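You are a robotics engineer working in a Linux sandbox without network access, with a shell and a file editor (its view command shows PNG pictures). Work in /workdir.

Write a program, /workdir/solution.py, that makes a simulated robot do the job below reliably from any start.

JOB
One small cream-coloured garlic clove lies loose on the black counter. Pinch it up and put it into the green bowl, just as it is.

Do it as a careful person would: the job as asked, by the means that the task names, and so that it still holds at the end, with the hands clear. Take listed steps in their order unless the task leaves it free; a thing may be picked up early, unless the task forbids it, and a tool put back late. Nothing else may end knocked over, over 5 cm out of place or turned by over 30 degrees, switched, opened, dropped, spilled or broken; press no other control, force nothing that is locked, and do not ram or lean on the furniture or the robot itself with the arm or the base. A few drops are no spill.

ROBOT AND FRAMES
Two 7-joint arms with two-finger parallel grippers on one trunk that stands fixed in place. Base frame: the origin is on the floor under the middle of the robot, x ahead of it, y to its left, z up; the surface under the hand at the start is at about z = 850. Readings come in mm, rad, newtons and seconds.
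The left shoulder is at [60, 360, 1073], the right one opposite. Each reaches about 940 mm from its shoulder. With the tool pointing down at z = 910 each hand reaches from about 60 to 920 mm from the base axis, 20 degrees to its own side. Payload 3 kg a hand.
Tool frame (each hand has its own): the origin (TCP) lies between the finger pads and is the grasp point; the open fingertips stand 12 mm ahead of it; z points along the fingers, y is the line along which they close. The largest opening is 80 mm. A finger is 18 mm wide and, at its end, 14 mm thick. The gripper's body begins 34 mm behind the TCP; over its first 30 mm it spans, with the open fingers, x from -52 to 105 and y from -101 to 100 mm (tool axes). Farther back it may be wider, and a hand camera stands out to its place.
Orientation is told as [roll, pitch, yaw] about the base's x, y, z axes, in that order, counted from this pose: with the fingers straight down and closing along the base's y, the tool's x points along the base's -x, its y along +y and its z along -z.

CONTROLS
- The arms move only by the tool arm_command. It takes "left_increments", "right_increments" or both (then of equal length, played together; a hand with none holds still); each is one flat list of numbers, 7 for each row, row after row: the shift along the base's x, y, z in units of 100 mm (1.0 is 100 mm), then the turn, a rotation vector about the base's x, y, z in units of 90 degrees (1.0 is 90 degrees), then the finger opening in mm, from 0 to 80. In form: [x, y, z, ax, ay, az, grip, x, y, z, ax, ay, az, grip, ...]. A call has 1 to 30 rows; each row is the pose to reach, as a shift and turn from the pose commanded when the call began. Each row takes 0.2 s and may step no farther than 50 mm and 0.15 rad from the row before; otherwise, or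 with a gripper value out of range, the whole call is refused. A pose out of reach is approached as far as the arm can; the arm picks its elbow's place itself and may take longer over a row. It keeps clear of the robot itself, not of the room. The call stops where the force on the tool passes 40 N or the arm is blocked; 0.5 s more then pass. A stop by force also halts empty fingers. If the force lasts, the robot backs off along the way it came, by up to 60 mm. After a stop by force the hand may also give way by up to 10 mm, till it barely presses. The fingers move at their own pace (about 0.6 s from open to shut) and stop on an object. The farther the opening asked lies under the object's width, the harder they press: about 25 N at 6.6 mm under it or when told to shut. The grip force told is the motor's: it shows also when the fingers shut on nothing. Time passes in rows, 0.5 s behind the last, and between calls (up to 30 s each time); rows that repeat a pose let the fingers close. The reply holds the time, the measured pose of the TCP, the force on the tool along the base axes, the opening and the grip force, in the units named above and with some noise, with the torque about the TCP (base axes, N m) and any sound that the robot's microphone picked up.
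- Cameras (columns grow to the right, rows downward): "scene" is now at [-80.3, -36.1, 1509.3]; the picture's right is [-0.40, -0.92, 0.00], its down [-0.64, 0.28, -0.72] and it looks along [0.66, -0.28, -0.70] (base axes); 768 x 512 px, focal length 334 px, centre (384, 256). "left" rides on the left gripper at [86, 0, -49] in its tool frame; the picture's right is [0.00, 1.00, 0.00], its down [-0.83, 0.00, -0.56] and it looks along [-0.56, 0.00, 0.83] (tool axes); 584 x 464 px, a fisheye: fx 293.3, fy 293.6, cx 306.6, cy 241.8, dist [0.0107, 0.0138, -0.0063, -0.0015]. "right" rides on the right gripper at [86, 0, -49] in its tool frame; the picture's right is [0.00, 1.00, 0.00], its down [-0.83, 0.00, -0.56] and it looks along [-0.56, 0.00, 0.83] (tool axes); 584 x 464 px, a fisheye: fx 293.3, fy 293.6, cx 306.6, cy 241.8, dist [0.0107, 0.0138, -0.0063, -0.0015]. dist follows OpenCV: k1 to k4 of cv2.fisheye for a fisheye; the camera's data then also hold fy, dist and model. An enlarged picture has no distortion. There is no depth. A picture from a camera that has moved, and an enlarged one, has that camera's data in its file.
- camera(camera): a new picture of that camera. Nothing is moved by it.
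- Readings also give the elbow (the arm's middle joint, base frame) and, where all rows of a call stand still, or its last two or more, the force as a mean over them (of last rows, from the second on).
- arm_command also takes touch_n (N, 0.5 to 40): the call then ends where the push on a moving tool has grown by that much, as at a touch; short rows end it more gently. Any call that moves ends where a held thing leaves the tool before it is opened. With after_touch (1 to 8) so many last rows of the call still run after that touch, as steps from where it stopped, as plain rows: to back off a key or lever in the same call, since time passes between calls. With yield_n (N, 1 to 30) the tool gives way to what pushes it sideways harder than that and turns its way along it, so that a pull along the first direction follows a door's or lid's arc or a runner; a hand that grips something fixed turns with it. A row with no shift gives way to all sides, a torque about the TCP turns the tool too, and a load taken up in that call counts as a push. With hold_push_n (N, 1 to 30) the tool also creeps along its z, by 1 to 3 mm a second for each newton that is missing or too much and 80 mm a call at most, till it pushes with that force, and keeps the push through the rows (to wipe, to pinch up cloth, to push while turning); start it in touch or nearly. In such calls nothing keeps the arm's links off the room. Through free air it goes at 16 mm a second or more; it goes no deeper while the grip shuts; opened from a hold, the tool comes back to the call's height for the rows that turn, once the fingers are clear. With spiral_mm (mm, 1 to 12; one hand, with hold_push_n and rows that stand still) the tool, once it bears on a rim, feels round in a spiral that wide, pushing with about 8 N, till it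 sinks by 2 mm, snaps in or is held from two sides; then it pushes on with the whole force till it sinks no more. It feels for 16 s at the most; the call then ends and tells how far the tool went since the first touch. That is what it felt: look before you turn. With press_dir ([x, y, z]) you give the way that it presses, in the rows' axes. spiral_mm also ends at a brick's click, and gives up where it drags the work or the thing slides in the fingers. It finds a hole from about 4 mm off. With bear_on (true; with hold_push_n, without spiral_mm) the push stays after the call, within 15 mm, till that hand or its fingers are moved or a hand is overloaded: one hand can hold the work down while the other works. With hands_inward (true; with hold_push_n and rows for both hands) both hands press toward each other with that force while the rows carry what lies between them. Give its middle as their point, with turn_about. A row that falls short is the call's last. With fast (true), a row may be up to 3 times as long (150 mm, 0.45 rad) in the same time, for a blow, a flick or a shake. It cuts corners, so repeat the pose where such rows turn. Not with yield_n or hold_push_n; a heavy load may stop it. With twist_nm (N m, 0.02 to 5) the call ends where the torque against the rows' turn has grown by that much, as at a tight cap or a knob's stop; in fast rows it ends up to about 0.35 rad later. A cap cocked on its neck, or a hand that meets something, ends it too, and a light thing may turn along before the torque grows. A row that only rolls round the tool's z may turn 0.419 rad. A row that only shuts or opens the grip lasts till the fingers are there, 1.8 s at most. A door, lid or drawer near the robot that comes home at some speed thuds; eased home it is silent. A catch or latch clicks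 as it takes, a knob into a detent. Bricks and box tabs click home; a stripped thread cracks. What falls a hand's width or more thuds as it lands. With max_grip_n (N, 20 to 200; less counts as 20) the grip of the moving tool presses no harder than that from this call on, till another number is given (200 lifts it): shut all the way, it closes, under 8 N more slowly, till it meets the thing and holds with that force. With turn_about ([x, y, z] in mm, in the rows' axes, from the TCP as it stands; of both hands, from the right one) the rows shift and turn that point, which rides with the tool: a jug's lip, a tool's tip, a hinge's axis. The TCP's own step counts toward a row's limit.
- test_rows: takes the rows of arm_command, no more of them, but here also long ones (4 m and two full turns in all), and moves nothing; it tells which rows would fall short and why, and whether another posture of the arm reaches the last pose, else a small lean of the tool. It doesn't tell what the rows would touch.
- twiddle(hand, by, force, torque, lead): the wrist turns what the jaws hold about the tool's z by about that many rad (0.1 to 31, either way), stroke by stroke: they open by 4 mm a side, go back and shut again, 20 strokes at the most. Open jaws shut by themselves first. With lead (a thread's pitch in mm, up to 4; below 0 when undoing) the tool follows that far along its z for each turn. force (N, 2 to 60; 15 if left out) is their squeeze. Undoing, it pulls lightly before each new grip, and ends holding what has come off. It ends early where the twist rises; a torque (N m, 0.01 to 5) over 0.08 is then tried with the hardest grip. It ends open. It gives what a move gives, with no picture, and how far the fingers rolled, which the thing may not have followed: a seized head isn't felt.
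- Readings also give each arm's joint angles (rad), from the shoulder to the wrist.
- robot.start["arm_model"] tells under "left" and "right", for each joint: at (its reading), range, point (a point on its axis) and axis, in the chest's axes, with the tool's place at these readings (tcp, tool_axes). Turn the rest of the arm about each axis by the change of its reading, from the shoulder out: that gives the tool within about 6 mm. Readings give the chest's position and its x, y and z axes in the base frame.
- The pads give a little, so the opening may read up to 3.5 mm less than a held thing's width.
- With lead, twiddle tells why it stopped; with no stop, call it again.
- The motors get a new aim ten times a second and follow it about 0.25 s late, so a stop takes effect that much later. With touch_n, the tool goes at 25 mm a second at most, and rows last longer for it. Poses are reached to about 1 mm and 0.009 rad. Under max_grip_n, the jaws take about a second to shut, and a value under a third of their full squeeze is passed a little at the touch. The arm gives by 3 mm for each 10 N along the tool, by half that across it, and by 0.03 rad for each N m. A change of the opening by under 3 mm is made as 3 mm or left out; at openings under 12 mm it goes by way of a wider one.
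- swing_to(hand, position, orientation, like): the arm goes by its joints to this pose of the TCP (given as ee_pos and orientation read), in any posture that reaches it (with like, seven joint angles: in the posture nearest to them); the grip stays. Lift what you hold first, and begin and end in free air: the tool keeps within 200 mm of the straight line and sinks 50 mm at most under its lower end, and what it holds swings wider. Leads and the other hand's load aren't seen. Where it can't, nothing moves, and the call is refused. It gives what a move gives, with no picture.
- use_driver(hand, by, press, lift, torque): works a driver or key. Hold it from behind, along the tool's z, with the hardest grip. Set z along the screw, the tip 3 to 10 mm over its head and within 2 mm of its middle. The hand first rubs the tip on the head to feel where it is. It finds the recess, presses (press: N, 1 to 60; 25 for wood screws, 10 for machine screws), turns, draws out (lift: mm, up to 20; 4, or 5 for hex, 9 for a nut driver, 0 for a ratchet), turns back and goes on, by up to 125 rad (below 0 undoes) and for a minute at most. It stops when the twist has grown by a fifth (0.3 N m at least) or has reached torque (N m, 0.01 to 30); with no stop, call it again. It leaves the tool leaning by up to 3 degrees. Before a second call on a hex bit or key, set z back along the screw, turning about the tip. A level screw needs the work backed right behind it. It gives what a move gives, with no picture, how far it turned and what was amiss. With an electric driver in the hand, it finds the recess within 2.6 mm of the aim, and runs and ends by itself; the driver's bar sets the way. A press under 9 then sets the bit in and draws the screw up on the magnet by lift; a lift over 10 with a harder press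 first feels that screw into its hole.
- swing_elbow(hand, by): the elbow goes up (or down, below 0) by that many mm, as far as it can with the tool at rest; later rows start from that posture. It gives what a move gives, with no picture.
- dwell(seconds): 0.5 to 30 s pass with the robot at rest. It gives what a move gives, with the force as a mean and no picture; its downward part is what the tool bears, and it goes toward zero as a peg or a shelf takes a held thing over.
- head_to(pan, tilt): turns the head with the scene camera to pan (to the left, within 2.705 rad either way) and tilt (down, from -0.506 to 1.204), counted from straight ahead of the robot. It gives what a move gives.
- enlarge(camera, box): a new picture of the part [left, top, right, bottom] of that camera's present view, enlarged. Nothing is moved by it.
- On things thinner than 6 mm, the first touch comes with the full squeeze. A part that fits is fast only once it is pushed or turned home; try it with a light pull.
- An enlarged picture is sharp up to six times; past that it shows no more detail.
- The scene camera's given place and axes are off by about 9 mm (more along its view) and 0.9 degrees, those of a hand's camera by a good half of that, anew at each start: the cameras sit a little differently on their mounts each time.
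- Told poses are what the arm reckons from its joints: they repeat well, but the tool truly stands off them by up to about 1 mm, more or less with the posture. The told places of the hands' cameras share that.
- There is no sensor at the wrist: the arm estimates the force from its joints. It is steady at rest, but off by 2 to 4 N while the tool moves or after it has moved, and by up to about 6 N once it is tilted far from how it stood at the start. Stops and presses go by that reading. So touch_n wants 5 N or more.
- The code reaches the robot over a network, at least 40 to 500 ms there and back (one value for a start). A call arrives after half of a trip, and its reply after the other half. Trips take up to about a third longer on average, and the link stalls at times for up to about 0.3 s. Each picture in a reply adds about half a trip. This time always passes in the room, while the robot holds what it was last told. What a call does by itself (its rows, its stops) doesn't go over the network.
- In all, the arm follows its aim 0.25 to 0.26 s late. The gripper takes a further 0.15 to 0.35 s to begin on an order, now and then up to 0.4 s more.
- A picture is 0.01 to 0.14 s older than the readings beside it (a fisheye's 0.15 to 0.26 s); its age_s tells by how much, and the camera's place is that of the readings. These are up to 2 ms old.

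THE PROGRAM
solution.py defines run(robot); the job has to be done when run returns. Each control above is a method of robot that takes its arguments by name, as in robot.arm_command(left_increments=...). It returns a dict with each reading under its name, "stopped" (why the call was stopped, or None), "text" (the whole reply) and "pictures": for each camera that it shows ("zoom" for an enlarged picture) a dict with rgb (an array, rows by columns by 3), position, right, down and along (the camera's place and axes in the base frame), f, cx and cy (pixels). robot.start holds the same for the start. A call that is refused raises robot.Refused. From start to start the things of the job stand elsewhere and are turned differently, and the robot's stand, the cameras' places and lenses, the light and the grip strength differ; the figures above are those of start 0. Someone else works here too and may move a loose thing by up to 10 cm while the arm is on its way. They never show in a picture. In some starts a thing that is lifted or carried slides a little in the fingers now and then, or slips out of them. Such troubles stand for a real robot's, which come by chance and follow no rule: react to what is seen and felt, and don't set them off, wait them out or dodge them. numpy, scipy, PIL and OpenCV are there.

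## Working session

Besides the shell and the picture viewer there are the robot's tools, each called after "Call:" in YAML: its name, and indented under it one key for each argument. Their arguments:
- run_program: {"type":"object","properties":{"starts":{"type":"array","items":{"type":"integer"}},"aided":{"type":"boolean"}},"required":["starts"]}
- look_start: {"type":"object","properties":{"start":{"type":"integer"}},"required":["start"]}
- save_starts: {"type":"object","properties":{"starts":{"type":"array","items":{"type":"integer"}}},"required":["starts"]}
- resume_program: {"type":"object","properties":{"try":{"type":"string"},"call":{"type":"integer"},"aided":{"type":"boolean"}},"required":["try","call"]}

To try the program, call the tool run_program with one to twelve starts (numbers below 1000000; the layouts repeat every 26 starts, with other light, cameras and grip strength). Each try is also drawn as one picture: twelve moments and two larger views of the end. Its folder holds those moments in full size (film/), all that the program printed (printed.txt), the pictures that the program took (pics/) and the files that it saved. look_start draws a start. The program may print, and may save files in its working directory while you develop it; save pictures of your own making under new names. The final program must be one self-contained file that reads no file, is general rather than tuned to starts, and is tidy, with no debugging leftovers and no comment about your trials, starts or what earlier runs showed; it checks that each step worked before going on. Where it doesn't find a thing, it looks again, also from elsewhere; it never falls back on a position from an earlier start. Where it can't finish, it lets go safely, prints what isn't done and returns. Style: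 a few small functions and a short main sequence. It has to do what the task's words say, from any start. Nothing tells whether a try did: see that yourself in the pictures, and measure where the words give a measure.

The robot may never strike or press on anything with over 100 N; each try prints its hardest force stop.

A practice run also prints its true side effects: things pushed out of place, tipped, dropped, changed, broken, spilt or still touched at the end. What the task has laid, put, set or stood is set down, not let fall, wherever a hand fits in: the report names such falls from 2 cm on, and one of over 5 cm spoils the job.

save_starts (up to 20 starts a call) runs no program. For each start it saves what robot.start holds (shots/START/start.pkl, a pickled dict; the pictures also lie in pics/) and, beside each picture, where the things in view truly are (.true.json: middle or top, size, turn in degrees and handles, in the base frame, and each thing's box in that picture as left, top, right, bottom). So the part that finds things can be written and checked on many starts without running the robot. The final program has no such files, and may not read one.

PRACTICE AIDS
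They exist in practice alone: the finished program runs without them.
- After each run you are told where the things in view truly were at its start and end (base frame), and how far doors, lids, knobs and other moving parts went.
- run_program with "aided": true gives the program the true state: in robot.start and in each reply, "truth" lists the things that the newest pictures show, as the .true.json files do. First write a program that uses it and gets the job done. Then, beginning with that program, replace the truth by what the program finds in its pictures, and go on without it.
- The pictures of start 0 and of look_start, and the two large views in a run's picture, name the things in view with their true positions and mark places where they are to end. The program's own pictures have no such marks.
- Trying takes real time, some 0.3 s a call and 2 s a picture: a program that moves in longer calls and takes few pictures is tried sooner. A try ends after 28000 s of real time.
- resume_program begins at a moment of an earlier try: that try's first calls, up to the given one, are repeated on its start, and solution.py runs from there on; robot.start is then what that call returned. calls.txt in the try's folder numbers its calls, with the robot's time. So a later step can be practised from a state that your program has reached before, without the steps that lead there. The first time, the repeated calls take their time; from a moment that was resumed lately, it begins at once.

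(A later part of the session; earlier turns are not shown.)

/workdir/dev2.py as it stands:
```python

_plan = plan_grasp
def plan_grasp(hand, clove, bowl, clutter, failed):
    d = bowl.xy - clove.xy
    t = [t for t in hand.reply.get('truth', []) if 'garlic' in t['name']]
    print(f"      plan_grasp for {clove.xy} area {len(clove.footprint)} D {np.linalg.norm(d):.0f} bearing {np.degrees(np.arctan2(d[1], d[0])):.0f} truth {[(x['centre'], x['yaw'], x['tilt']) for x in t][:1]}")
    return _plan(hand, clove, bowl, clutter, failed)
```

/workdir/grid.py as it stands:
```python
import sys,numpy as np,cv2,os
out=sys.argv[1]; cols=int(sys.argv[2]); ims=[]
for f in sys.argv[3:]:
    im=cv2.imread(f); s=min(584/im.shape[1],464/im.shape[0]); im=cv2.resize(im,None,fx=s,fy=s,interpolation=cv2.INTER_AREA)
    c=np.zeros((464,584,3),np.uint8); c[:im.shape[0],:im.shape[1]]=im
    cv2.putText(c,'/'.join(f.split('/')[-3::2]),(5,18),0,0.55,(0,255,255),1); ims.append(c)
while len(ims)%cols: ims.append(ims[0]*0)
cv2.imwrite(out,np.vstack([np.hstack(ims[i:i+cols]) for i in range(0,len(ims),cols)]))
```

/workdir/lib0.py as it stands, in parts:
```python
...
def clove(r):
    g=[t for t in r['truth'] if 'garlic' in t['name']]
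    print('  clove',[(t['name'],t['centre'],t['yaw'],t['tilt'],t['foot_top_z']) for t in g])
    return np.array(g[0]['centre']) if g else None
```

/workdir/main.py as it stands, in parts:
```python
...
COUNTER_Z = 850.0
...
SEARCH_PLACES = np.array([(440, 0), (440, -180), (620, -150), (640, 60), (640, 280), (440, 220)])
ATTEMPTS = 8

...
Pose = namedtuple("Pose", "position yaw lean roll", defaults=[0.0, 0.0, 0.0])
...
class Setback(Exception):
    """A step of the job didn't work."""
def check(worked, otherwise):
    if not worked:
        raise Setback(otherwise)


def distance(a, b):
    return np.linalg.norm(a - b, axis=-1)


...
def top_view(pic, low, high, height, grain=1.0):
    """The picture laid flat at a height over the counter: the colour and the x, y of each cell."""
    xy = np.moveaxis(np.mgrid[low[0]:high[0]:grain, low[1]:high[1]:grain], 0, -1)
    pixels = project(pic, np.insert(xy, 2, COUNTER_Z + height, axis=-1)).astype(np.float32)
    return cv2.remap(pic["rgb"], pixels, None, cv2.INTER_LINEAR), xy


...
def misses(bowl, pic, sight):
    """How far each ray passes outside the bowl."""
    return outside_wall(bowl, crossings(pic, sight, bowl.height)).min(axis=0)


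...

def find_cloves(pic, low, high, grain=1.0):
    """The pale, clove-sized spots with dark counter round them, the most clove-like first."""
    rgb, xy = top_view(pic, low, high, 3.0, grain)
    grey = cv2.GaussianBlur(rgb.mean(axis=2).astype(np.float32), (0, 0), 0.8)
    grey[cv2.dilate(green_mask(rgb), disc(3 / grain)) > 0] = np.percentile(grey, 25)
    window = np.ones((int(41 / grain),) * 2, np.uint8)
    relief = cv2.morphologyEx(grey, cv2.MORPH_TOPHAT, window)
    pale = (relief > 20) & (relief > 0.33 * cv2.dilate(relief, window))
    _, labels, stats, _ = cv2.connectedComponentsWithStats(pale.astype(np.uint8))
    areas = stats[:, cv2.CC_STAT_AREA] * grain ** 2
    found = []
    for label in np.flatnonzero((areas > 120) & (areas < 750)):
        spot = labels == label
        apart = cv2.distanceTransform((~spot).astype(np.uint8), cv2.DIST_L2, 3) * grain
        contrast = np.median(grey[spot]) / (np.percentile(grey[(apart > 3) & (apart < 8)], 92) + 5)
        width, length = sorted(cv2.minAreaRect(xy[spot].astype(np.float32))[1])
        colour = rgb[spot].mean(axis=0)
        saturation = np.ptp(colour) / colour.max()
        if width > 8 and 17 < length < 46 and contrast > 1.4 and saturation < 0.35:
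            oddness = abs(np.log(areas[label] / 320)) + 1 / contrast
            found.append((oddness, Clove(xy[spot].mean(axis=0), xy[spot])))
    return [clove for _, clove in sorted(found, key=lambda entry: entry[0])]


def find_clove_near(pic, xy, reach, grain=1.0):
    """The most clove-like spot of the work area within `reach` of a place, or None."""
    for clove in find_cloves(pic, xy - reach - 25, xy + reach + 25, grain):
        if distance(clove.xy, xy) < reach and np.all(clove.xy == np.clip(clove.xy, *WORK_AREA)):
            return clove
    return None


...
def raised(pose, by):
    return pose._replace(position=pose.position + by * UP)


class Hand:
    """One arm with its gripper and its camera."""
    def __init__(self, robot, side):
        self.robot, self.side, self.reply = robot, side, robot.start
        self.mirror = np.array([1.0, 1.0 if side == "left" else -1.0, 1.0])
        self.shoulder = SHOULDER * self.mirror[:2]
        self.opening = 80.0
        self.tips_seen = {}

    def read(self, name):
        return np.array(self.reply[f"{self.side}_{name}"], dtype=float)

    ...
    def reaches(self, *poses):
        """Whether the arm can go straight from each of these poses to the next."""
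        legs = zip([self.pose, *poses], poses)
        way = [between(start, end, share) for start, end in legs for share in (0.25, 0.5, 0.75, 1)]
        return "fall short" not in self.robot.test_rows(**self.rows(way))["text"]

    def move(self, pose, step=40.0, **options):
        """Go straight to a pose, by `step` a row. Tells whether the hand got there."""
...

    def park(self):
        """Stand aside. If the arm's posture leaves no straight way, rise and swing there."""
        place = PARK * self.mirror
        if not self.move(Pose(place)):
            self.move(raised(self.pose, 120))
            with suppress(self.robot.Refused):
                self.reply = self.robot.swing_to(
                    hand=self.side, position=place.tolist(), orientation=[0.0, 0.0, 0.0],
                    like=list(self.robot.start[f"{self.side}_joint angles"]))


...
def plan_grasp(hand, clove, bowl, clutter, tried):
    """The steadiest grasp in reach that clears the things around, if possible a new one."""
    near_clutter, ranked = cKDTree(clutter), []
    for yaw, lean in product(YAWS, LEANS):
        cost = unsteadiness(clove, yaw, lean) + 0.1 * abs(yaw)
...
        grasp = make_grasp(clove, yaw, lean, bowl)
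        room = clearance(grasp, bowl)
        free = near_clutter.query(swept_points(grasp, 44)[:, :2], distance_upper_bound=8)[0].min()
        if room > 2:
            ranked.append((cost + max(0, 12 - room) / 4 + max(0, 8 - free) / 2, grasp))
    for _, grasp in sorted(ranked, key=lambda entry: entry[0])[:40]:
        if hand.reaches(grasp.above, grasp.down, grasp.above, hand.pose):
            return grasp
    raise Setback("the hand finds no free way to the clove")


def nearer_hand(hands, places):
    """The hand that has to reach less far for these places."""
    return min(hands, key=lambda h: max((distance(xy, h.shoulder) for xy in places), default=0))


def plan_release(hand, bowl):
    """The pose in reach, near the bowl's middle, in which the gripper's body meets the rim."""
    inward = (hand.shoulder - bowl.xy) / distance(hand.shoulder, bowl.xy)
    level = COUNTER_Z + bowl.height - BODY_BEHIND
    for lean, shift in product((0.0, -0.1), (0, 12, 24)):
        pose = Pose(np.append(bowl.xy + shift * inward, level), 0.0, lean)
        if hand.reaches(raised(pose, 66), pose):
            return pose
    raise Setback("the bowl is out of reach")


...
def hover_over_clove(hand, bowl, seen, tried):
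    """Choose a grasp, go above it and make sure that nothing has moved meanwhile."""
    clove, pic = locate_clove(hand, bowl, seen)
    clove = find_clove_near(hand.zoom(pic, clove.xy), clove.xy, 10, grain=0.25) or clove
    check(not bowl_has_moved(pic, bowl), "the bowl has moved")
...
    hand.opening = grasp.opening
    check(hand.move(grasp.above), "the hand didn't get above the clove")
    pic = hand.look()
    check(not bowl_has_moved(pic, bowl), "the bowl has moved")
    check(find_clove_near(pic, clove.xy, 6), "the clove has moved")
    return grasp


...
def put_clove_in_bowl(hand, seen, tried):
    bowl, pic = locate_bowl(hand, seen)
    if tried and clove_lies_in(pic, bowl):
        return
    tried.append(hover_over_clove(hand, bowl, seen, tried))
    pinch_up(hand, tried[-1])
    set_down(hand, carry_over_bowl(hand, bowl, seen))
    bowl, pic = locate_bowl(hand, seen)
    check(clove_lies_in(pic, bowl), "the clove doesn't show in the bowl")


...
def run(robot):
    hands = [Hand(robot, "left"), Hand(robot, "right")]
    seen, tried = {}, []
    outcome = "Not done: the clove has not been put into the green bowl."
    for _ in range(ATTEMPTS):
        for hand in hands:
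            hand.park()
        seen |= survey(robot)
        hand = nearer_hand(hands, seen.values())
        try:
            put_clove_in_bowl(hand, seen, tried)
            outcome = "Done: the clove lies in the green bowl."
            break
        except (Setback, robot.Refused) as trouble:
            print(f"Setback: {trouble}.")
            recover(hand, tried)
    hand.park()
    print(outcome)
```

```bash
cd /workdir; grep -n "test:" runs/032_start2/log.txt | head -50 | cut -c1-260 | awk '{$1="";print}' | cut -c1-240 | head -44; grep -A22 -m1 "area 255" runs/032_start3/log.txt | cut -c1-200;  grep -B22 -m1 "area 255" runs/032_start3/log.txt | cut -c1-200; ls runs/032_start3/pics | head -80 | tr '\n' ' '
```

```text
 test: right hand would fall short: row 4, 5, 6, 7, 8, 9, 10, 11, 12, 13 (row 4: joint 4 at its end (1 is at the shoulder); short by 15.0 mm and 0.471 rad; another posture of the arm reaches the last pose)
 test: right hand would fall short: row 4, 5, 6, 7, 8, 9, 10, 11, 12, 13 (row 4: the arm would meet the robot's body; short by 17.0 mm and 0.559 rad; another posture of the arm reaches the last pose)
 test: right hand would fall short: row 4, 5, 6, 7, 8, 9, 10, 11, 12, 13 (row 4: joint 4 at its end (1 is at the shoulder); short by 20.0 mm and 0.454 rad; another posture of the arm reaches the last pose)
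 test: right hand would fall short: row 4, 5, 6, 7, 8, 9, 10, 11, 12, 13 (row 4: the arm would meet the robot's body; short by 12.0 mm and 0.367 rad; another posture of the arm reaches the last pose)
 test: right hand would fall short: row 4, 5, 6, 7, 8, 9, 10, 11, 12, 13 (row 4: joint 4 at its end (1 is at the shoulder); short by 25.0 mm and 0.559 rad; another posture of the arm reaches the last pose)
 test: right hand would fall short: row 4, 5, 6, 7, 8, 9, 10, 11, 12, 13 (row 4: the arm would meet the robot's body; short by 20.0 mm and 0.663 rad; another posture of the arm reaches the last pose)
 test: right hand would fall short: row 4, 5, 6, 7, 8, 9, 10, 11, 12, 13 (row 4: joint 4 at its end (1 is at the shoulder); short by 17.0 mm and 0.401 rad; another posture of the arm reaches the last pose)
 test: right hand would fall short: row 4, 5, 6, 7, 8, 9, 10, 11, 12, 13 (row 4: joint 4 at its end (1 is at the shoulder); short by 15.0 mm and 0.314 rad; another posture of the arm reaches the last pose)
 test: right hand would fall short: row 4, 5, 6, 7, 8, 9, 10, 11, 12, 13 (row 4: joint 4 at its end (1 is at the shoulder); short by 12.0 mm and 0.279 rad; another posture of the arm reaches the last pose)
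 test: right hand would fall short: row 4, 5, 11, 12 (row 4: joint 2, 4 at its end (1 is at the shoulder); short by 5.0 mm and 0.14 rad; another posture of the arm reaches the last pose)
 test: right hand would fall short: row 4, 5, 11, 12, 13 (row 4: joint 2, 4 at its end (1 is at the shoulder); short by 6.0 mm and 0.262 rad; another posture of the arm reaches the last pose)
 test: right hand would fall short: row 4, 5, 6, 7, 8, 9, 10, 11, 12, 13 (row 4: joint 4 at its end (1 is at the shoulder); short by 29.0 mm and 0.681 rad; another posture of the arm reaches the last pose)
 test: right hand would fall short: row 4, 5, 6, 7, 8, 9, 10, 11, 12, 13 (row 4: joint 4 at its end (1 is at the shoulder); short by 7.0 mm and 0.157 rad; another posture of the arm reaches the last pose)
 test: right hand would fall short: row 4, 5, 6, 7, 8, 9, 10, 11, 12, 13 (row 4: joint 4 at its end (1 is at the shoulder); short by 22.0 mm and 0.524 rad; another posture of the arm reaches the last pose)
 test: right hand would fall short: row 4, 5, 6, 7, 8, 9, 10, 11, 12, 13 (row 4: the arm would meet the robot's body; short by 21.0 mm and 0.75 rad; another posture of the arm reaches the last pose)
 test: right hand would fall short: row 4, 5, 6, 7, 8, 9, 10, 11, 12 (row 4: the arm would meet the robot's body; short by 6.0 mm and 0.105 rad; another posture of the arm reaches the last pose)
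 test: right hand would fall short: row 4, 5, 6, 7, 8, 9, 10, 11, 12, 13 (row 4: joint 2, 4 at its end (1 is at the shoulder); short by 7.0 mm and 0.332 rad; another posture of the arm reaches the last pose)
 test: right hand would fall short: row 4, 5, 6, 7, 8, 10, 13, 14, 15, 16 (row 4: joint 4 at its end (1 is at the shoulder); short by 12.0 mm and 0.384 rad; another posture of the arm reaches the last pose)
 test: right hand would fall short: row 4, 5, 6, 7, 8, 9, 10, 11, 12, 13 (row 4: joint 4 at its end (1 is at the shoulder); short by 32.0 mm and 0.785 rad; another posture of the arm reaches the last pose)
 test: right hand would fall short: row 4, 5, 6, 7, 10, 13, 14, 15, 16 (row 4: joint 4 at its end (1 is at the shoulder); short by 9.0 mm and 0.279 rad; another posture of the arm reaches the last pose)
 test: right hand would fall short: row 5, 11, 12 (row 5: joint 4 at its end (1 is at the shoulder); short by 21.0 mm and 0.035 rad; another posture of the arm reaches the last pose)
 test: right hand would fall short: row 4, 5, 6, 7, 8, 9, 10, 11, 12, 13 (row 4: joint 4 at its end (1 is at the shoulder); short by 15.0 mm and 0.489 rad; another posture of the arm reaches the last pose)
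 test: right hand would fall short: row 4, 5, 6, 7, 8, 9, 10, 11, 12, 13 (row 4: joint 4 at its end (1 is at the shoulder); short by 9.0 mm and 0.192 rad; another posture of the arm reaches the last pose)
 test: right hand would fall short: row 4, 5, 6, 7, 8, 9, 10, 11, 12, 13 (row 4: joint 4 at its end (1 is at the shoulder); short by 26.0 mm and 0.628 rad; another posture of the arm reaches the last pose)
 test: right hand would fall short: row 4, 5, 6, 7, 8, 9, 10, 11, 12 (row 4: the arm would meet the robot's body; short by 7.0 mm and 0.105 rad; another posture of the arm reaches the last pose)
 test: right hand would fall short: row 3, 4, 5, 6, 7, 8, 9, 10, 11, 12, 13 (row 3: joint 4 at its end (1 is at the shoulder); short by 5.0 mm and 0.122 rad; another posture of the arm reaches the last pose)
 test: right hand would fall short: row 4, 5, 6, 7, 8, 9, 10, 11, 12, 13 (row 4: joint 4 at its end (1 is at the shoulder); short by 17.0 mm and 0.593 rad; another posture of the arm reaches the last pose)
 test: right hand would fall short: row 3, 4, 5, 6, 7, 8, 9, 10, 11, 12, 13 (row 3: joint 4 at its end (1 is at the shoulder); short by 2.0 mm and 0.052 rad; another posture of the arm reaches the last pose)
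 test: right hand would fall short: row 4, 5, 6, 7, 8, 9, 10, 11, 12 (row 4: joint 4 at its end (1 is at the shoulder); short by 8.0 mm and 0.122 rad; another posture of the arm reaches the last pose)
 test: right hand would fall short: row 4, 5, 6, 10, 11, 12, 13 (row 4: joint 4 at its end (1 is at the shoulder); short by 12.0 mm and 0.524 rad; another posture of the arm reaches the last pose)
 test: right hand would fall short: row 3, 4, 5, 6, 7, 8, 9, 10, 11, 12, 13, 14 (row 3: joint 4 at its end (1 is at the shoulder); short by 5.0 mm and 0.175 rad; another posture of the arm reaches the last p
 test: right hand would fall short: row 4, 12 (row 4: joint 4 at its end (1 is at the shoulder); short by 3.0 mm and 0.07 rad; another posture of the arm reaches the last pose)
 test: right hand would fall short: row 4, 5, 6, 7, 8, 9, 10, 11, 12, 13 (row 4: joint 4 at its end (1 is at the shoulder); short by 20.0 mm and 0.681 rad; another posture of the arm reaches the last pose)
 test: right hand would fall short: row 4, 5, 11, 12, 13 (row 4: joint 4 at its end (1 is at the shoulder); short by 6.0 mm and 0.157 rad; another posture of the arm reaches the last pose)
 test: right hand would fall short: row 3, 4, 5, 6, 7, 8, 9, 10, 11, 12, 13 (row 3: joint 4 at its end (1 is at the shoulder); short by 6.0 mm and 0.14 rad; another posture of the arm reaches the last pose)
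 test: right hand would fall short: row 4, 5, 6, 7, 8, 9, 10, 11, 12 (row 4: joint 4 at its end (1 is at the shoulder); short by 8.0 mm and 0.122 rad; another posture of the arm reaches the last pose)
 test: right hand would fall short: row 4, 5, 6, 10, 11, 12, 13 (row 4: joint 4 at its end (1 is at the shoulder); short by 10.0 mm and 0.454 rad; another posture of the arm reaches the last pose)
 test: right hand would fall short: row 3, 4, 5, 6, 7, 8, 9, 10, 11, 12, 13, 14 (row 3: joint 4 at its end (1 is at the shoulder); short by 14.0 mm and 0.367 rad; another posture of the arm reaches the last
 test: right hand would fall short: row 4, 5, 11, 12, 13 (row 4: joint 4 at its end (1 is at the shoulder); short by 7.0 mm and 0.279 rad; another posture of the arm reaches the last pose)
 test: right hand would fall short: row 3, 4, 5, 6, 7, 8, 9, 10, 11, 12, 13 (row 3: joint 4 at its end (1 is at the shoulder); short by 4.0 mm and 0.105 rad; another posture of the arm reaches the last pose)
 test: right hand would fall short: row 4, 5, 6, 7, 8, 9, 10, 11, 12, 13 (row 4: the arm would meet the robot's body; short by 15.0 mm and 0.436 rad; another posture of the arm reaches the last pose)
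 test: right hand would fall short: row 4, 5, 6, 7, 8, 9, 10, 11, 12, 13 (row 4: the arm would meet the robot's body; short by 17.0 mm and 0.559 rad; another posture of the arm reaches the last pose)
 test: right hand would fall short: row 4, 5, 6, 7, 8, 9, 10, 11, 12, 13 (row 4: joint 4 at its end (1 is at the shoulder); short by 20.0 mm and 0.436 rad; another posture of the arm reaches the last pose)
 test: right hand would fall short: row 4, 5, 6, 7, 8, 9, 10, 11, 12, 13 (row 4: joint 4 at its end (1 is at the shoulder); short by 12.0 mm and 0.332 rad; another posture of the arm reaches the last pose)
      plan_grasp for [717.  120.3] area 255 D 96 bearing 165 truth [([713.0, 122.0, 855.0], -119.0, 90)]
210 test: left hand would fall short: row 1, 2, 3, 4, 5, 6, 7, 8, 9, 10, 11, 12, 13, 14, 15 (row 1: the arm is stretched; short by 7.0 mm and 0.105 rad; another posture of the arm reaches the last pos
211 test: left hand would fall short: row 1, 2, 3, 4, 5, 6, 7, 8, 9, 10, 11, 12, 13, 14, 15, 16 (row 1: the arm is stretched; short by 8.0 mm and 0.122 rad; another posture of the arm reaches the last
212 test: left hand would fall short: row 2, 3, 4, 5, 11, 12, 13, 14 (row 2: the arm is stretched; short by 5.0 mm and 0.105 rad; another posture of the arm reaches the last pose)
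213 test: left hand would fall short: row 1, 2, 3, 4, 5, 6, 7, 8, 9, 10, 11, 12, 13, 14, 15 (row 1: the arm is stretched; short by 7.0 mm and 0.087 rad; another posture of the arm reaches the last pos
214 test: left hand would fall short: row 1, 2, 3, 4, 5, 6, 7, 8, 9, 10, 11, 12, 13, 14, 15, 16 (row 1: the arm is stretched; short by 9.0 mm and 0.122 rad; another posture of the arm reaches the last
215 test: left hand would fall short: row 1, 2, 3, 4, 5, 6, 7, 8, 9, 10, 11, 12, 13, 14, 15, 16 (row 1: the arm is stretched; short by 15.0 mm and 0.14 rad; another posture of the arm reaches the last
216 test: left hand would fall short: row 1, 2, 3, 4, 5, 6, 7, 8, 9, 10, 11, 12, 13, 14, 15, 16 (row 1: the arm is stretched; short by 15.0 mm and 0.175 rad; another posture of the arm reaches the las
217 test: left hand would fall short: row 2, 3, 4, 5, 11, 12, 13, 14 (row 2: the arm is stretched; short by 6.0 mm and 0.122 rad; another posture of the arm reaches the last pose)
218 test: left hand would fall short: row 1, 2, 3, 4, 5, 6, 7, 8, 9, 10, 11, 12, 13, 14, 15, 16 (row 1: the arm is stretched; short by 15.0 mm and 0.14 rad; another posture of the arm reaches the last
219 test: left hand would fall short: row 1, 2, 3, 4, 5, 6, 7, 8, 9, 10, 11, 12, 13, 14, 15, 16 (row 1: the arm is stretched; short by 16.0 mm and 0.175 rad; another posture of the arm reaches the las
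220 test: left hand would fall short: row 2, 3, 4, 5, 11, 12, 13, 14 (row 2: the arm is stretched; short by 4.0 mm and 0.087 rad; another posture of the arm reaches the last pose)
221 test: left hand would fall short: row 1, 2, 3, 4, 5, 6, 7, 8, 9, 10, 11, 12, 13, 14, 15 (row 1: the arm is stretched; short by 6.0 mm and 0.07 rad; another posture of the arm reaches the last pose
222 test: left hand would fall short: row 2, 3, 4, 5, 11, 12, 13, 14, 15 (row 2: the arm is stretched; short by 6.0 mm and 0.14 rad; another posture of the arm reaches the last pose)
223 test: left hand would fall short: row 1, 2, 3, 4, 5, 6, 7, 8, 9, 10, 11, 12, 13, 14, 15, 16 (row 1: the arm is stretched; short by 9.0 mm and 0.14 rad; another posture of the arm reaches the last 
224 test: left hand would fall short: row 1, 2, 3, 4, 5, 6, 7, 8, 9, 10, 11, 12, 13, 14, 15, 16 (row 1: the arm is stretched; short by 14.0 mm and 0.122 rad; another posture of the arm reaches the las
225 test: left hand would fall short: row 1, 2, 3, 4, 5, 6, 7, 8, 9, 10, 11, 12, 13, 14, 15, 16 (row 1: the arm is stretched; short by 17.0 mm and 0.192 rad; another posture of the arm reaches the las
226 test: left hand would fall short: row 2, 3, 4, 5, 11, 12, 13, 14 (row 2: the arm is stretched; short by 4.0 mm and 0.052 rad; another posture of the arm reaches the last pose)
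227 test: left hand would fall short: row 1, 2, 3, 4, 5, 6, 7, 8, 9, 10, 11, 12, 13, 14, 15 (row 1: the arm is stretched; short by 6.0 mm and 0.07 rad; another posture of the arm reaches the last pose
228 test: left hand would fall short: row 2, 3, 4, 5, 11, 12, 13, 14, 15 (row 2: the arm is stretched; short by 7.0 mm and 0.175 rad; another posture of the arm reaches the last pose)
229 test: left hand would fall short: row 4, 5, 6, 7, 8, 9, 10, 11, 12, 13 (row 4: joint 7 at its end (1 is at the shoulder); short by 5.0 mm and 0.506 rad; another posture of the arm reaches the last
230 test: left hand would fall short: row 4, 5, 6, 7, 8, 9, 10, 11, 12, 13 (row 4: joint 7 at its end (1 is at the shoulder); short by 5.0 mm and 0.419 rad; another posture of the arm reaches the last
231 test: left hand would fall short: row 1, 2, 3, 4, 5, 6, 7, 8, 9, 10, 11, 12, 13, 14, 15 (row 1: the arm is stretched; short by 14.0 mm and 0.122 rad; another posture of the arm reaches the last po
      find_bowl -> [625.2 152.4] R 80.0 (0.0s)
      find_bowl -> [620.5 145.7] R 79.7 (0.0s)
      find_bowl -> [632.8 157.6] R 79.7 (0.0s)
      survey -> {'bowl': array([625.2, 152.4])} (0.5s)
191 t213.7 l n10 {} pos [668.5, 151.7, 1060.9] ori [0.0, 0.59, 0.002] F [-1.1, -0.9, -1.0] ask 80.0 gap 79.4 gf 0.1  
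      find_bowl -> [623.9 145.5] R 75.7 (0.0s)
      clove_lies_in -> False (0.0s)
193 test: left hand would fall short: row 1, 2, 3, 4 (row 1: the arm is stretched; short by 27.0 mm and 0.0 rad; no clear posture reaches the last pose from here)
194 test: left hand would fall short: row 4 (row 4: the arm is stretched; short by 37.0 mm and 0.07 rad; no clear posture reaches the last pose from here; it does with the tool turned by [0.349, -0.36
196 t216.8 l n5 {} pos [741.7, 167.7, 967.4] ori [-0.002, 0.004, -0.003] F [-1.0, -0.9, -1.5] ask 80.0 gap 79.4 gf 0.0  
      find_clove_near -> None (0.0s)
199 t219.0 l n5 {} pos [667.5, 278.9, 961.4] ori [-0.002, 0.584, 0.0] F [-1.6, -0.9, -2.3] ask 80.0 gap 79.4 gf 0.1  
      find_clove_near -> None (0.0s)
201 test: left hand would fall short: row 2, 3, 4 (row 2: the arm is stretched; short by 23.0 mm and 0.0 rad; no clear posture reaches the last pose from here)
203 t222.5 l n5 {} pos [764.1, 144.4, 969.1] ori [0.0, 0.293, -0.002] F [-1.7, -0.5, -1.5] ask 80.0 gap 79.4 gf 0.0  
      find_clove_near -> [716.2 122.2] (0.0s)
205 test: left hand would fall short: row 1, 2, 3, 4 (row 1: the arm is stretched; short by 9.0 mm and 0.087 rad; no clear posture reaches the last pose from here)
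207 t224.0 l n1 {} pos [747.0, 117.8, 969.8] ori [0.004, 0.302, -0.002] F [-0.5, -1.8, -0.9] ask 80.0 gap 79.4 gf 0.0  
      find_clove_near -> [717.  120.3] (0.0s)
      find_clove_near -> None (0.0s)
      bowl_has_moved -> False (0.0s)
      find_clutter -> 0 (0.0s)
      plan_grasp for [717.  120.3] area 255 D 96 bearing 165 truth [([713.0, 122.0, 855.0], -119.0, 90)]
000_left.json 000_left.png 000_right.json 000_right.png 000_scene.json 000_scene.png 005_scene.json 005_scene.png 009_left.json 009_left.png 013_left.json 013_left.png 014_zoom.json 014_zoom.png 018_left.json 018_left.png 039_scene.json 039_scene.png 043_left.json 043_left.png 048_left.json 048_left.png 049_zoom.json 049_zoom.png 055_scene.json 055_scene.png 058_left.json 058_left.png 063_left.json 063_left.png 064_zoom.json 064_zoom.png 074_left.json 074_left.png 097_scene.json 097_scene.png 100_left.json 100_left.png 105_left.json 105_left.png 106_zoom.json 106_zoom.png 111_left.json 111_left.png 132_scene.json 132_scene.png 134_scene.json 134_scene.png 136_scene.json 136_scene.png 139_left.json 139_left.png 143_left.json 143_left.png 147_left.json 147_left.png 151_left.json 151_left.png 156_left.json 156_left.png 157_zoom.json 157_zoom.png 189_left.json 189_left.png 210_scene.json 210_scene.png 212_scene.json 212_scene.png 214_scene.json 214_scene.png 217_left.json 217_left.png 222_left.json 222_left.png 225_left.json 225_left.png 230_left.json 230_left.png 234_left.json 234_left.png 
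```

```bash
cd /workdir && ls runs/032_start3/pics | grep png | sed -n 36,60p | tr '\n' ' '; grep -A45 -m1 "area 255" runs/032_start3/log.txt | grep -v test: | cut -c1-200
```

```text
217_left.png 222_left.png 225_left.png 230_left.png 234_left.png 235_zoom.png 268_left.png 274_scene.png 276_scene.png 278_scene.png 281_left.png 285_left.png 286_zoom.png 314_left.png 320_scene.png 322_scene.png 324_scene.png 327_left.png 331_left.png 332_zoom.png 360_left.png 366_scene.png 368_scene.png 370_scene.png 373_left.png       plan_grasp for [717.  120.3] area 255 D 96 bearing 165 truth [([713.0, 122.0, 855.0], -119.0, 90)]
      plan_grasp -> [715.2 120.4 863.5] yaw -25 lean 11 op 27.5 (0.6s)
241 t231.9 l n5 {} pos [730.9, 112.8, 951.3] ori [0.0, 0.197, -0.436] F [-0.3, -0.9, -1.7] ask 27.5 gap 40.9 gf 0.1  
      bowl_has_moved -> False (0.0s)
      find_clove_near -> None (0.0s)
Setback: the clove has moved.
243 t233.7 l n1 {'max_grip_n': 20} pos [731.0, 113.0, 952.2] ori [0.0, 0.199, -0.436] F [-0.7, -0.9, -1.2] ask 80.0 gap 79.6 gf 0.1  
244 t237.7 l n13 {} pos [450.8, 449.0, 1200.0] ori [-0.007, 0.0, 0.005] F [-1.2, 0.3, -1.3] ask 80.0 gap 79.6 gf 0.0  
245 t238.5 r n1 {} pos [449.7, -450.1, 1200.3] ori [0.0, 0.0, -0.006] F [0.2, 0.3, -0.4] ask 80.0 gap 80.0 gf 0.1  
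      find_bowl -> [625.2 152.5] R 79.8 (0.0s)
      find_bowl -> [620.5 145.6] R 79.6 (0.0s)
      find_bowl -> [633. 158.] R 79.6 (0.0s)
      survey -> {'bowl': array([625.2, 152.5])} (0.6s)
253 t247.2 l n10 {} pos [669.4, 151.9, 1061.6] ori [0.005, 0.588, -0.002] F [-0.9, -2.7, -1.7] ask 80.0 gap 79.6 gf 0.1  
      find_bowl -> [622.9 143.7] R 75.5 (0.0s)
      clove_lies_in -> False (0.0s)
```

```bash
cd /workdir && P=runs/032_start3/pics; python3 grid.py g.png 3 $P/234_left.png $P/235_zoom.png $P/268_left.png
```

```text
(no output)
```

View /workdir/g.png

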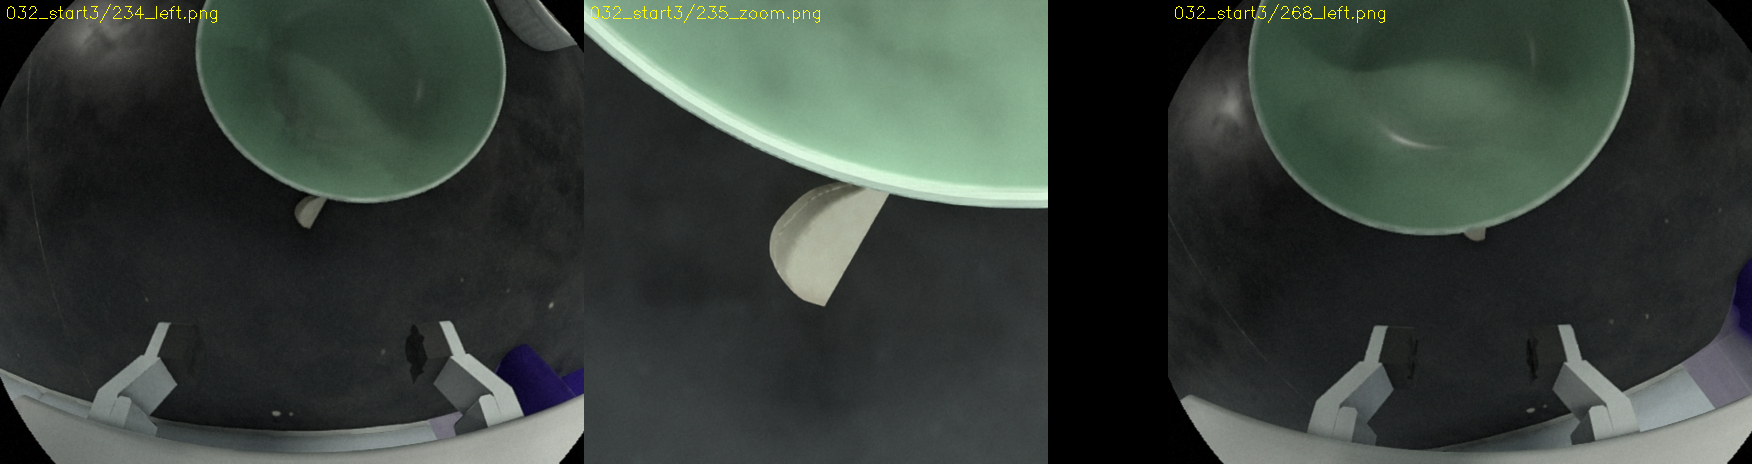

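```bash
cd /workdir && cat > t13.py <<'EOF'
import json, numpy as np, cv2, sys
from main import *
def load(p):
    d=json.load(open(p+'.json')); d={k:(np.array(v) if isinstance(v,list) else v) for k,v in d.items()}
    d['rgb']=cv2.imread(p+'.png')[...,::-1].copy(); return d
out=[]
for p in sys.argv[1:]:
    pic=load(p); rgb,xy=top_view(pic,np.array([200,-900]),np.array([1100,900]),0,2.0)
    rgb=np.ascontiguousarray(np.clip(rgb*1.8,0,255).astype(np.uint8))
    for x in range(200,1101,100):
        cv2.line(rgb,(0,(x-200)//2),(20,(x-200)//2),(255,255,0),1); cv2.line(rgb,(440,(x-200)//2),(460,(x-200)//2),(255,255,0),1)
    rgb=np.ascontiguousarray(rgb[::-1,::-1])
    for x in range(300,1101,100): cv2.putText(rgb,str(x),(465,450-(x-200)//2+4),0,.4,(255,255,0))
    out.append(rgb)
cv2.imwrite('g.png',np.vstack(out)[...,::-1])
EOF
python3 t13.py runs/032_start3/pics/005_scene runs/031_start6/pics/005_scene
```

```text
(no output)
```

View /workdir/g.png

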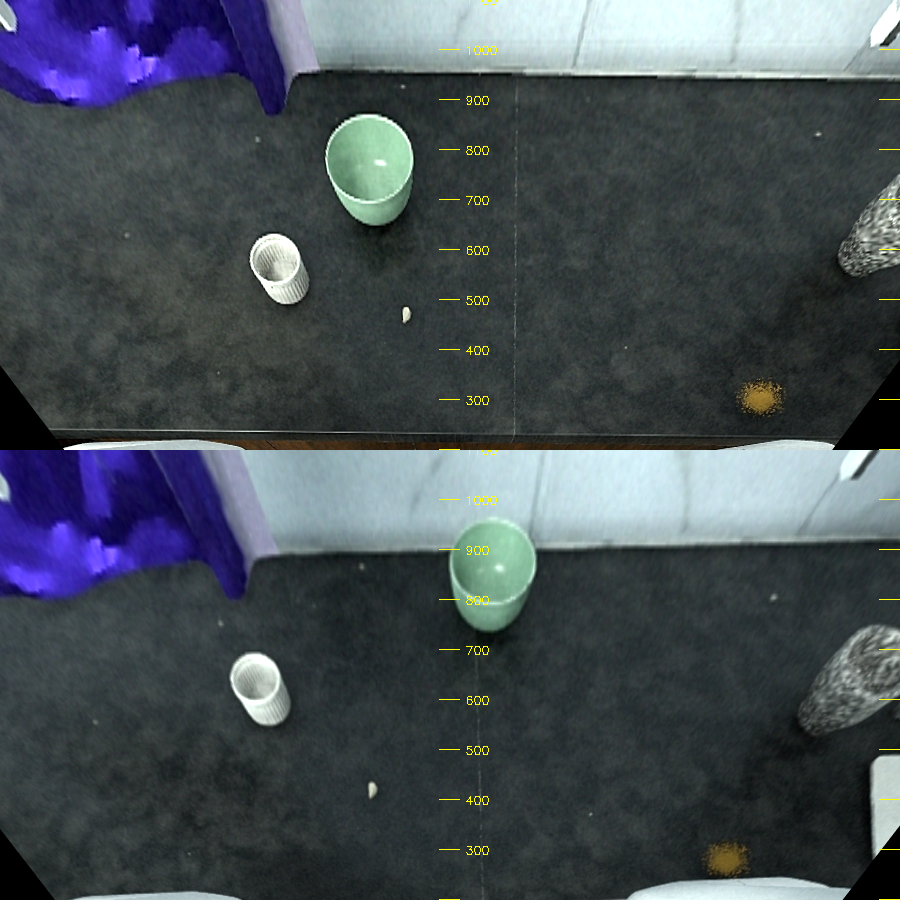

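```bash
cd /workdir && python3 - <<'EOF'
s=open('main.py').read()
def rep(a,b):
    global s
    assert s.count(a)==1,(s.count(a),a)
    s=s.replace(a,b)
rep('ATTEMPTS = 8','ATTEMPTS = 10')
rep('''def find_cloves(pic, low, high, grain=1.0):''','''def bowl_hides(pic, bowl, clove):
    """Whether the bowl stands between the camera and a part of the clove."""
    sight = np.insert(clove.footprint, 2, COUNTER_Z, axis=1) - pic["position"]
    return misses(bowl, pic, sight).min() < 2


def find_cloves(pic, low, high, grain=1.0):''')
rep('''    check(find_clove_near(pic, clove.xy, 6), "the clove has moved")''','''    check(find_clove_near(pic, clove.xy, 6) or bowl_hides(pic, bowl, clove), "the clove has moved")''')
rep('''        self.tips_seen = {}
''','''        self.tips_seen = {}
        self.dead_ends = 0
''')
rep('''    """The steadiest grasp in reach that clears the things around, if possible a new one."""
''','''    """The steadiest grasp in reach that clears the things around, if possible a new one.

    Each dead end makes a hand less choosy and gives the other hand its turn.
    """
''')
rep('''    for _, grasp in sorted(ranked, key=lambda entry: entry[0])[:40]:
        if hand.reaches(grasp.above, grasp.down, grasp.above, hand.pose):
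            return grasp
    raise''','''    for cost, grasp in sorted(ranked, key=lambda entry: entry[0]):
        if cost > 4.5 + 2 * hand.dead_ends:
            break
        if hand.reaches(grasp.above, grasp.down, grasp.above, hand.pose):
            return grasp
    hand.dead_ends += 1
    raise''')
rep('''    raise Setback("the bowl is out of reach")''','''    hand.dead_ends += 1
    raise Setback("the bowl is out of reach")''')
rep('''def nearer_hand(hands, places):
    """The hand that has to reach less far for these places."""
    return min(hands, key=lambda h: max((distance(xy, h.shoulder) for xy in places), default=0))
''','''def choose_hand(hands, places):
    """The hand that has met fewer dead ends, or else the one that has to reach less far."""
    def reach(hand):
        return max((distance(xy, hand.shoulder) for xy in places), default=0)

    return min(hands, key=lambda hand: (hand.dead_ends, reach(hand)))
''')
rep('nearer_hand(hands, seen.values())','choose_hand(hands, seen.values())')
rep('''    tried.append(hover_over_clove''','''    plan_release(hand, bowl)
    tried.append(hover_over_clove''')
open('main.py','w').write(s)
EOF
sed -n '/^def plan_grasp/,$p' main.py
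```

```text
def plan_grasp(hand, clove, bowl, clutter, tried):
    """The steadiest grasp in reach that clears the things around, if possible a new one.

    Each dead end makes a hand less choosy and gives the other hand its turn.
    """
    near_clutter, ranked = cKDTree(clutter), []
    for yaw, lean in product(YAWS, LEANS):
        cost = unsteadiness(clove, yaw, lean) + 0.1 * abs(yaw)
        cost += sum(max(0, 1.5 - 2 * abs(yaw - other.down.yaw)) for other in tried)
        grasp = make_grasp(clove, yaw, lean, bowl)
        room = clearance(grasp, bowl)
        free = near_clutter.query(swept_points(grasp, 44)[:, :2], distance_upper_bound=8)[0].min()
        if room > 2:
            ranked.append((cost + max(0, 12 - room) / 4 + max(0, 8 - free) / 2, grasp))
    for cost, grasp in sorted(ranked, key=lambda entry: entry[0]):
        if cost > 4.5 + 2 * hand.dead_ends:
            break
        if hand.reaches(grasp.above, grasp.down, grasp.above, hand.pose):
            return grasp
    hand.dead_ends += 1
    raise Setback("the hand finds no free way to the clove")


def choose_hand(hands, places):
    """The hand that has met fewer dead ends, or else the one that has to reach less far."""
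    def reach(hand):
        return max((distance(xy, hand.shoulder) for xy in places), default=0)

    return min(hands, key=lambda hand: (hand.dead_ends, reach(hand)))


def plan_release(hand, bowl):
    """The pose in reach, near the bowl's middle, in which the gripper's body meets the rim."""
    inward = (hand.shoulder - bowl.xy) / distance(hand.shoulder, bowl.xy)
    level = COUNTER_Z + bowl.height - BODY_BEHIND
    for lean, shift in product((0.0, -0.1), (0, 12, 24)):
        pose = Pose(np.append(bowl.xy + shift * inward, level), 0.0, lean)
        if hand.reaches(raised(pose, 66), pose):
            return pose
    hand.dead_ends += 1
    raise Setback("the bowl is out of reach")


# ---------------------------------------------------------------- the steps of the job

def survey(robot):
    """The rough places of those of the clove and the bowl that the head's camera sees."""
    seen = {}
    for pan, tilt in HEAD_VIEWS:
        robot.head_to(pan=pan, tilt=tilt)
        pic = robot.camera(camera="scene")["pictures"]["scene"]
        things = {"bowl": find_bowl(pic), "clove": next(iter(find_cloves(pic, *WORK_AREA)), None)}
        seen = {name: thing.xy for name, thing in things.items() if thing} | seen
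        if len(seen) == 2:
            break
    return seen


def search(hand, name, seen, look, hints=()):
    """Home in on a thing from above: where it was last seen, at the hints, then elsewhere."""
    last_seen = [seen[name]] if name in seen else []
    for xy in [*last_seen, *hints, *SEARCH_PLACES * hand.mirror[:2]]:
        for _ in range(4):
            thing, pic = look(xy)
            if thing is None:
                break
            seen[name] = thing.xy
            if distance(thing.xy, xy) < 20:
                return thing, pic
            xy = thing.xy
    raise Setback(f"the {name} isn't found")


def locate_bowl(hand, seen):
    def look(xy):
        pic = hand.look_down_at(xy, 300)
        return find_bowl(pic), pic

    return search(hand, "bowl", seen, look)


def locate_clove(hand, bowl, seen):
    """The nearer a place is to the bowl, the farther out the camera goes, to see under the rim."""
    def look(xy):
        outward = max(1.0, 2 * (bowl.radius + 30) / (distance(xy, bowl.xy) + 1) - 1)
        pic = hand.look_down_at(bowl.xy + (xy - bowl.xy) * outward, 200)
        return find_clove_near(pic, xy, 170), pic

    round_bowl = bowl.xy + bowl.radius * np.array([(0, 1), (1, 0), (0, -1), (-1, 0)])
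    return search(hand, "clove", seen, look, round_bowl)


def hover_over_clove(hand, bowl, seen, tried):
    """Choose a grasp, go above it and make sure that nothing has moved meanwhile."""
    clove, pic = locate_clove(hand, bowl, seen)
    clove = find_clove_near(hand.zoom(pic, clove.xy), clove.xy, 10, grain=0.25) or clove
    check(not bowl_has_moved(pic, bowl), "the bowl has moved")
    grasp = plan_grasp(hand, clove, bowl, find_clutter(pic, clove.xy), tried)
    hand.opening = grasp.opening
    check(hand.move(grasp.above), "the hand didn't get above the clove")
    pic = hand.look()
    check(not bowl_has_moved(pic, bowl), "the bowl has moved")
    check(find_clove_near(pic, clove.xy, 6) or bowl_hides(pic, bowl, clove), "the clove has moved")
    return grasp


def close_gently(hand):
    """Close in small steps till the clove is held. Gives up if a finger climbs its sloping side."""
    level = hand.pose.position[2]
    while hand.opening > 5 + GRIP_STEP:
        hand.grip(hand.opening - GRIP_STEP)
        if "pop" in hand.reply.get("heard", ""):
            print("A pop was heard: the clove's husk may have cracked.")
        if hand.reply["stopped"] or hand.pose.position[2] > level + 0.9:
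            return False
        if hand.squeeze() > 2.4:
            return True
    return False


def pinch_up(hand, grasp):
    """Set the fingertips on the counter beside the clove, pinch it and lift it."""
    pinched = abs(hand.land(grasp.down, doubt=4)) < 3.5 and close_gently(hand)
    if not pinched:
        hand.grip(grasp.opening)
    check(hand.move(grasp.above, step=12), "the hand didn't rise from the counter")
    check(pinched and hand.holds(), "the pinch didn't take the clove")


def carry_over_bowl(hand, bowl, seen):
    """Bring the clove over the bowl, following it if it has moved. Gives the pose to let go in."""
    for _ in range(4):
        release = plan_release(hand, bowl)
        check(hand.move(raised(release, 66), step=25), "the hand didn't get over the bowl")
        check(hand.holds(), "the clove has slipped out")
        aim, bowl = bowl.xy, find_bowl(hand.look()) or locate_bowl(hand, seen)[0]
        seen["bowl"] = bowl.xy
        if distance(bowl.xy, aim) < 10:
            return plan_release(hand, bowl)
    raise Setback("the bowl doesn't stay in place")


def let_go(hand):
    hand.grip(max(40, hand.opening + 15))
    hand.move(raised(hand.pose, 80), step=15)
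    hand.grip(80)


def set_down(hand, release):
    """Lower the clove as deep as the hand goes into the bowl and let go there."""
    height = hand.land(release, doubt=8)
    if abs(height) > 8 or not hand.holds():
        hand.move(raised(release, 66), step=15)
        raise Setback("the clove didn't get down into the bowl")
    let_go(hand)


def put_clove_in_bowl(hand, seen, tried):
    bowl, pic = locate_bowl(hand, seen)
    if tried and clove_lies_in(pic, bowl):
        return
    plan_release(hand, bowl)
    tried.append(hover_over_clove(hand, bowl, seen, tried))
    pinch_up(hand, tried[-1])
    set_down(hand, carry_over_bowl(hand, bowl, seen))
    bowl, pic = locate_bowl(hand, seen)
    check(clove_lies_in(pic, bowl), "the clove doesn't show in the bowl")


def recover(hand, tried):
    """Lay a clove that is still held back where it was taken, and open the hand."""
    if tried and hand.holds():
        hand.move(tried[-1].above, step=25)
        hand.land(tried[-1].down, doubt=4)
        let_go(hand)
    hand.grip(80)


def run(robot):
    hands = [Hand(robot, "left"), Hand(robot, "right")]
    seen, tried = {}, []
    outcome = "Not done: the clove has not been put into the green bowl."
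    for _ in range(ATTEMPTS):
        for hand in hands:
            hand.park()
        seen |= survey(robot)
        hand = choose_hand(hands, seen.values())
        try:
            put_clove_in_bowl(hand, seen, tried)
            outcome = "Done: the clove lies in the green bowl."
            break
        except (Setback, robot.Refused) as trouble:
            print(f"Setback: {trouble}.")
            recover(hand, tried)
    hand.park()
    print(outcome)
```

```bash
cd /workdir && python3 - <<'EOF'
s=open('main.py').read()
def rep(a,b):
    global s
    assert s.count(a)==1,(s.count(a),a)
    s=s.replace(a,b)
rep('''    hand.dead_ends += 1
    raise Setback("the hand finds no free way to the clove")''','''    raise hand.dead_end("the hand finds no free way to the clove")''')
rep('''    hand.dead_ends += 1
    raise Setback("the bowl is out of reach")''','''    raise hand.dead_end("the bowl is out of reach")''')
rep('''    raise Setback(f"the {name} isn't found")''','''    raise hand.dead_end(f"the {name} isn't found")''')
rep('''    """The steadiest grasp in reach that clears the things around, if possible a new one.

    Each dead end makes a hand less choosy and gives the other hand its turn.
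    """
''','''    """The steadiest grasp in reach that clears the things around, if possible a new one."""
''')
rep('''    def park(self):''','''    def dead_end(self, why):
        """A setback that gives the other hand its turn and makes this one less choosy."""
        self.dead_ends += 1
        return Setback(why)

    def park(self):''')
rep('''    plan_release(hand, bowl)
    tried''','''    plan_release(hand, bowl)  # Only a hand that reaches the bowl takes the clove.
    tried''')
open('main.py','w').write(s)
EOF
cat > t14.py <<'EOF'

def run(robot):
    L, R = Hand(robot, "left"), Hand(robot, "right"); L.park(); R.park()
    R.move(Pose(np.array([450., 50, 950])))
    for y in (-40, -120, -220):
        for lean in (0, -0.1, -0.2, -0.3):
            best = None
            for x in range(740, 900, 12):
                p = Pose(np.array([x, y, 884.0]), 0.0, lean)
                if R.reaches(raised(p, 66), p): best = x
                else: break
            print(y, lean, best, best and round(distance(np.array([best, y]), R.shoulder)))
EOF
cat main.py t14.py > solution.py; sed -n 30,48p runs/032_start7/log.txt | cut -c1-150; grep -B8 -m1 "TRUTH bowl" runs/032_start3/log.txt | cut -c1-150
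```

```text
 26 t36.5 l n1 {'max_grip_n': 20} pos [654.4, 13.8, 951.2] ori [0.004, -0.004, 0.262] F [-0.2, 3.2, 0.5] ask 39.1 gap 38.8 gf 0.2  
 26    TRUTH garlic husk [650.  11. 945.] -> [650.0, 12.0, 856.0] yaw -153.0 tilt 90
Setback: planted.
 28 t39.8 l n1 {'max_grip_n': 20} pos [654.4, 13.8, 951.3] ori [0.004, -0.004, 0.262] F [-0.2, 3.1, 0.6] ask 80.0 gap 79.8 gf 0.1  
 29 t43.9 l n14 {} pos [450.8, 448.7, 1200.1] ori [0.0, 0.005, 0.004] F [-0.4, 1.3, -0.8] ask 80.0 gap 79.8 gf 0.0  
 30 t44.7 r n1 {} pos [450.1, -449.8, 1200.4] ori [0.0, 0.002, -0.002] F [-0.7, 1.7, -1.1] ask 80.0 gap 80.1 gf 0.1  
      find_bowl -> [655.9 115.9] R 78.3 (0.0s)
      survey -> {'bowl': array([655.9, 115.9]), 'clove': array([653.7,  11.8])} (0.2s)
 33 test: left hand would fall short: row 4 (row 4: the arm is stretched; short by 32.0 mm and 0.035 rad; no clear posture reaches the last pose from 
 35 t49.2 l n11 {} pos [636.7, 115.3, 1064.5] ori [-0.005, 0.293, -0.003] F [-1.3, 1.9, 2.2] ask 80.0 gap 79.8 gf 0.1  
      find_bowl -> [653.9 116.5] R 75.4 (0.0s)
      clove_lies_in -> False (0.0s)
 37 test: left hand would fall short: row 3, 4 (row 3: the arm is stretched; short by 9.0 mm and 0.017 rad; no clear posture reaches the last pose fro
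 39 t51.7 l n4 {} pos [663.5, 14.2, 971.0] ori [-0.002, 0.297, -0.002] F [0.3, 1.1, -0.4] ask 80.0 gap 79.8 gf 0.1  
 39    TRUTH bowl [656. 116. 884.] -> [699.0, 80.0, 884.0] yaw -150.0 tilt 0
      find_clove_near -> [649.7  12.2] (0.0s)
      find_clove_near -> [650.7  11.9] (0.0s)
      bowl_has_moved -> True (0.0s)
Setback: the bowl has moved.
      find_bowl -> [688.9 143.1] R 79.4 (0.0s)
      survey -> {'bowl': array([688.9, 143.1]), 'clove': array([646.5,  55.4])} (0.2s)
 33 test: left hand would fall short: row 4 (row 4: the arm is stretched; short by 58.0 mm and 0.087 rad; no clear posture reaches the last pose from 
 35 t50.1 l n11 {} pos [670.1, 142.7, 1064.6] ori [0.0, 0.3, 0.002] F [-1.1, -1.2, -0.9] ask 80.0 gap 79.6 gf 0.0  
      find_bowl -> [685.3 135.3] R 76.1 (0.0s)
      clove_lies_in -> False (0.0s)
 37 test: left hand would fall short: row 4 (row 4: the arm is stretched; short by 26.0 mm and 0.052 rad; no clear posture reaches the last pose from 
 39 t52.1 l n4 {} pos [642.1, 27.3, 969.8] ori [0.002, 0.293, 0.002] F [0.0, -1.1, 0.0] ask 80.0 gap 79.6 gf 0.0  
 39    TRUTH bowl [686. 137. 884.] -> [629.0, 145.0, 884.0] yaw 23.0 tilt 0
```

Call:
run_program:
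  starts: [6]
  aided: true

```text
start 6: the program ran to its end; ended at 27 s after 136 calls; force stops 0; side effects: none; picture: runs/033_start6/film.png
truly, at the start (base frame, mm): bowl middle [771.0, -110.0, 884.0], turned 85.0 degrees; ramekin middle [596.0, 330.0, 873.0], turned -90.0 degrees; garlic husk middle [417.0, 128.0, 856.0], turned -90.0 degrees; garlic husk middle [417.0, 127.0, 853.0], turned -90.0 degrees
truly, at the end (base frame, mm): bowl middle [771.0, -110.0, 884.0], turned 85.0 degrees; garlic husk middle [417.0, 128.0, 856.0], turned -90.0 degrees; garlic husk middle [417.0, 127.0, 853.0], turned -90.0 degrees; ramekin middle [596.0, 330.0, 873.0], turned -90.0 degrees
-40 0 788 795
-40 -0.1 812 817
-40 -0.2 836 839
-40 -0.3 848 850
-120 0 824 801
-120 -0.1 848 824
-120 -0.2 860 835
-120 -0.3 884 858
-220 0 848 800
-220 -0.1 872 824
-220 -0.2 884 836
-220 -0.3 896 848
```

```bash
cd /workdir && sed -i 's/product((0.0, -0.1), (0, 12, 24))/product((0.0, -0.1, -0.2), (0, 12, 24))/' main.py && cat main.py dev.py dev2.py > solution.py
```

```text
(no output)
```

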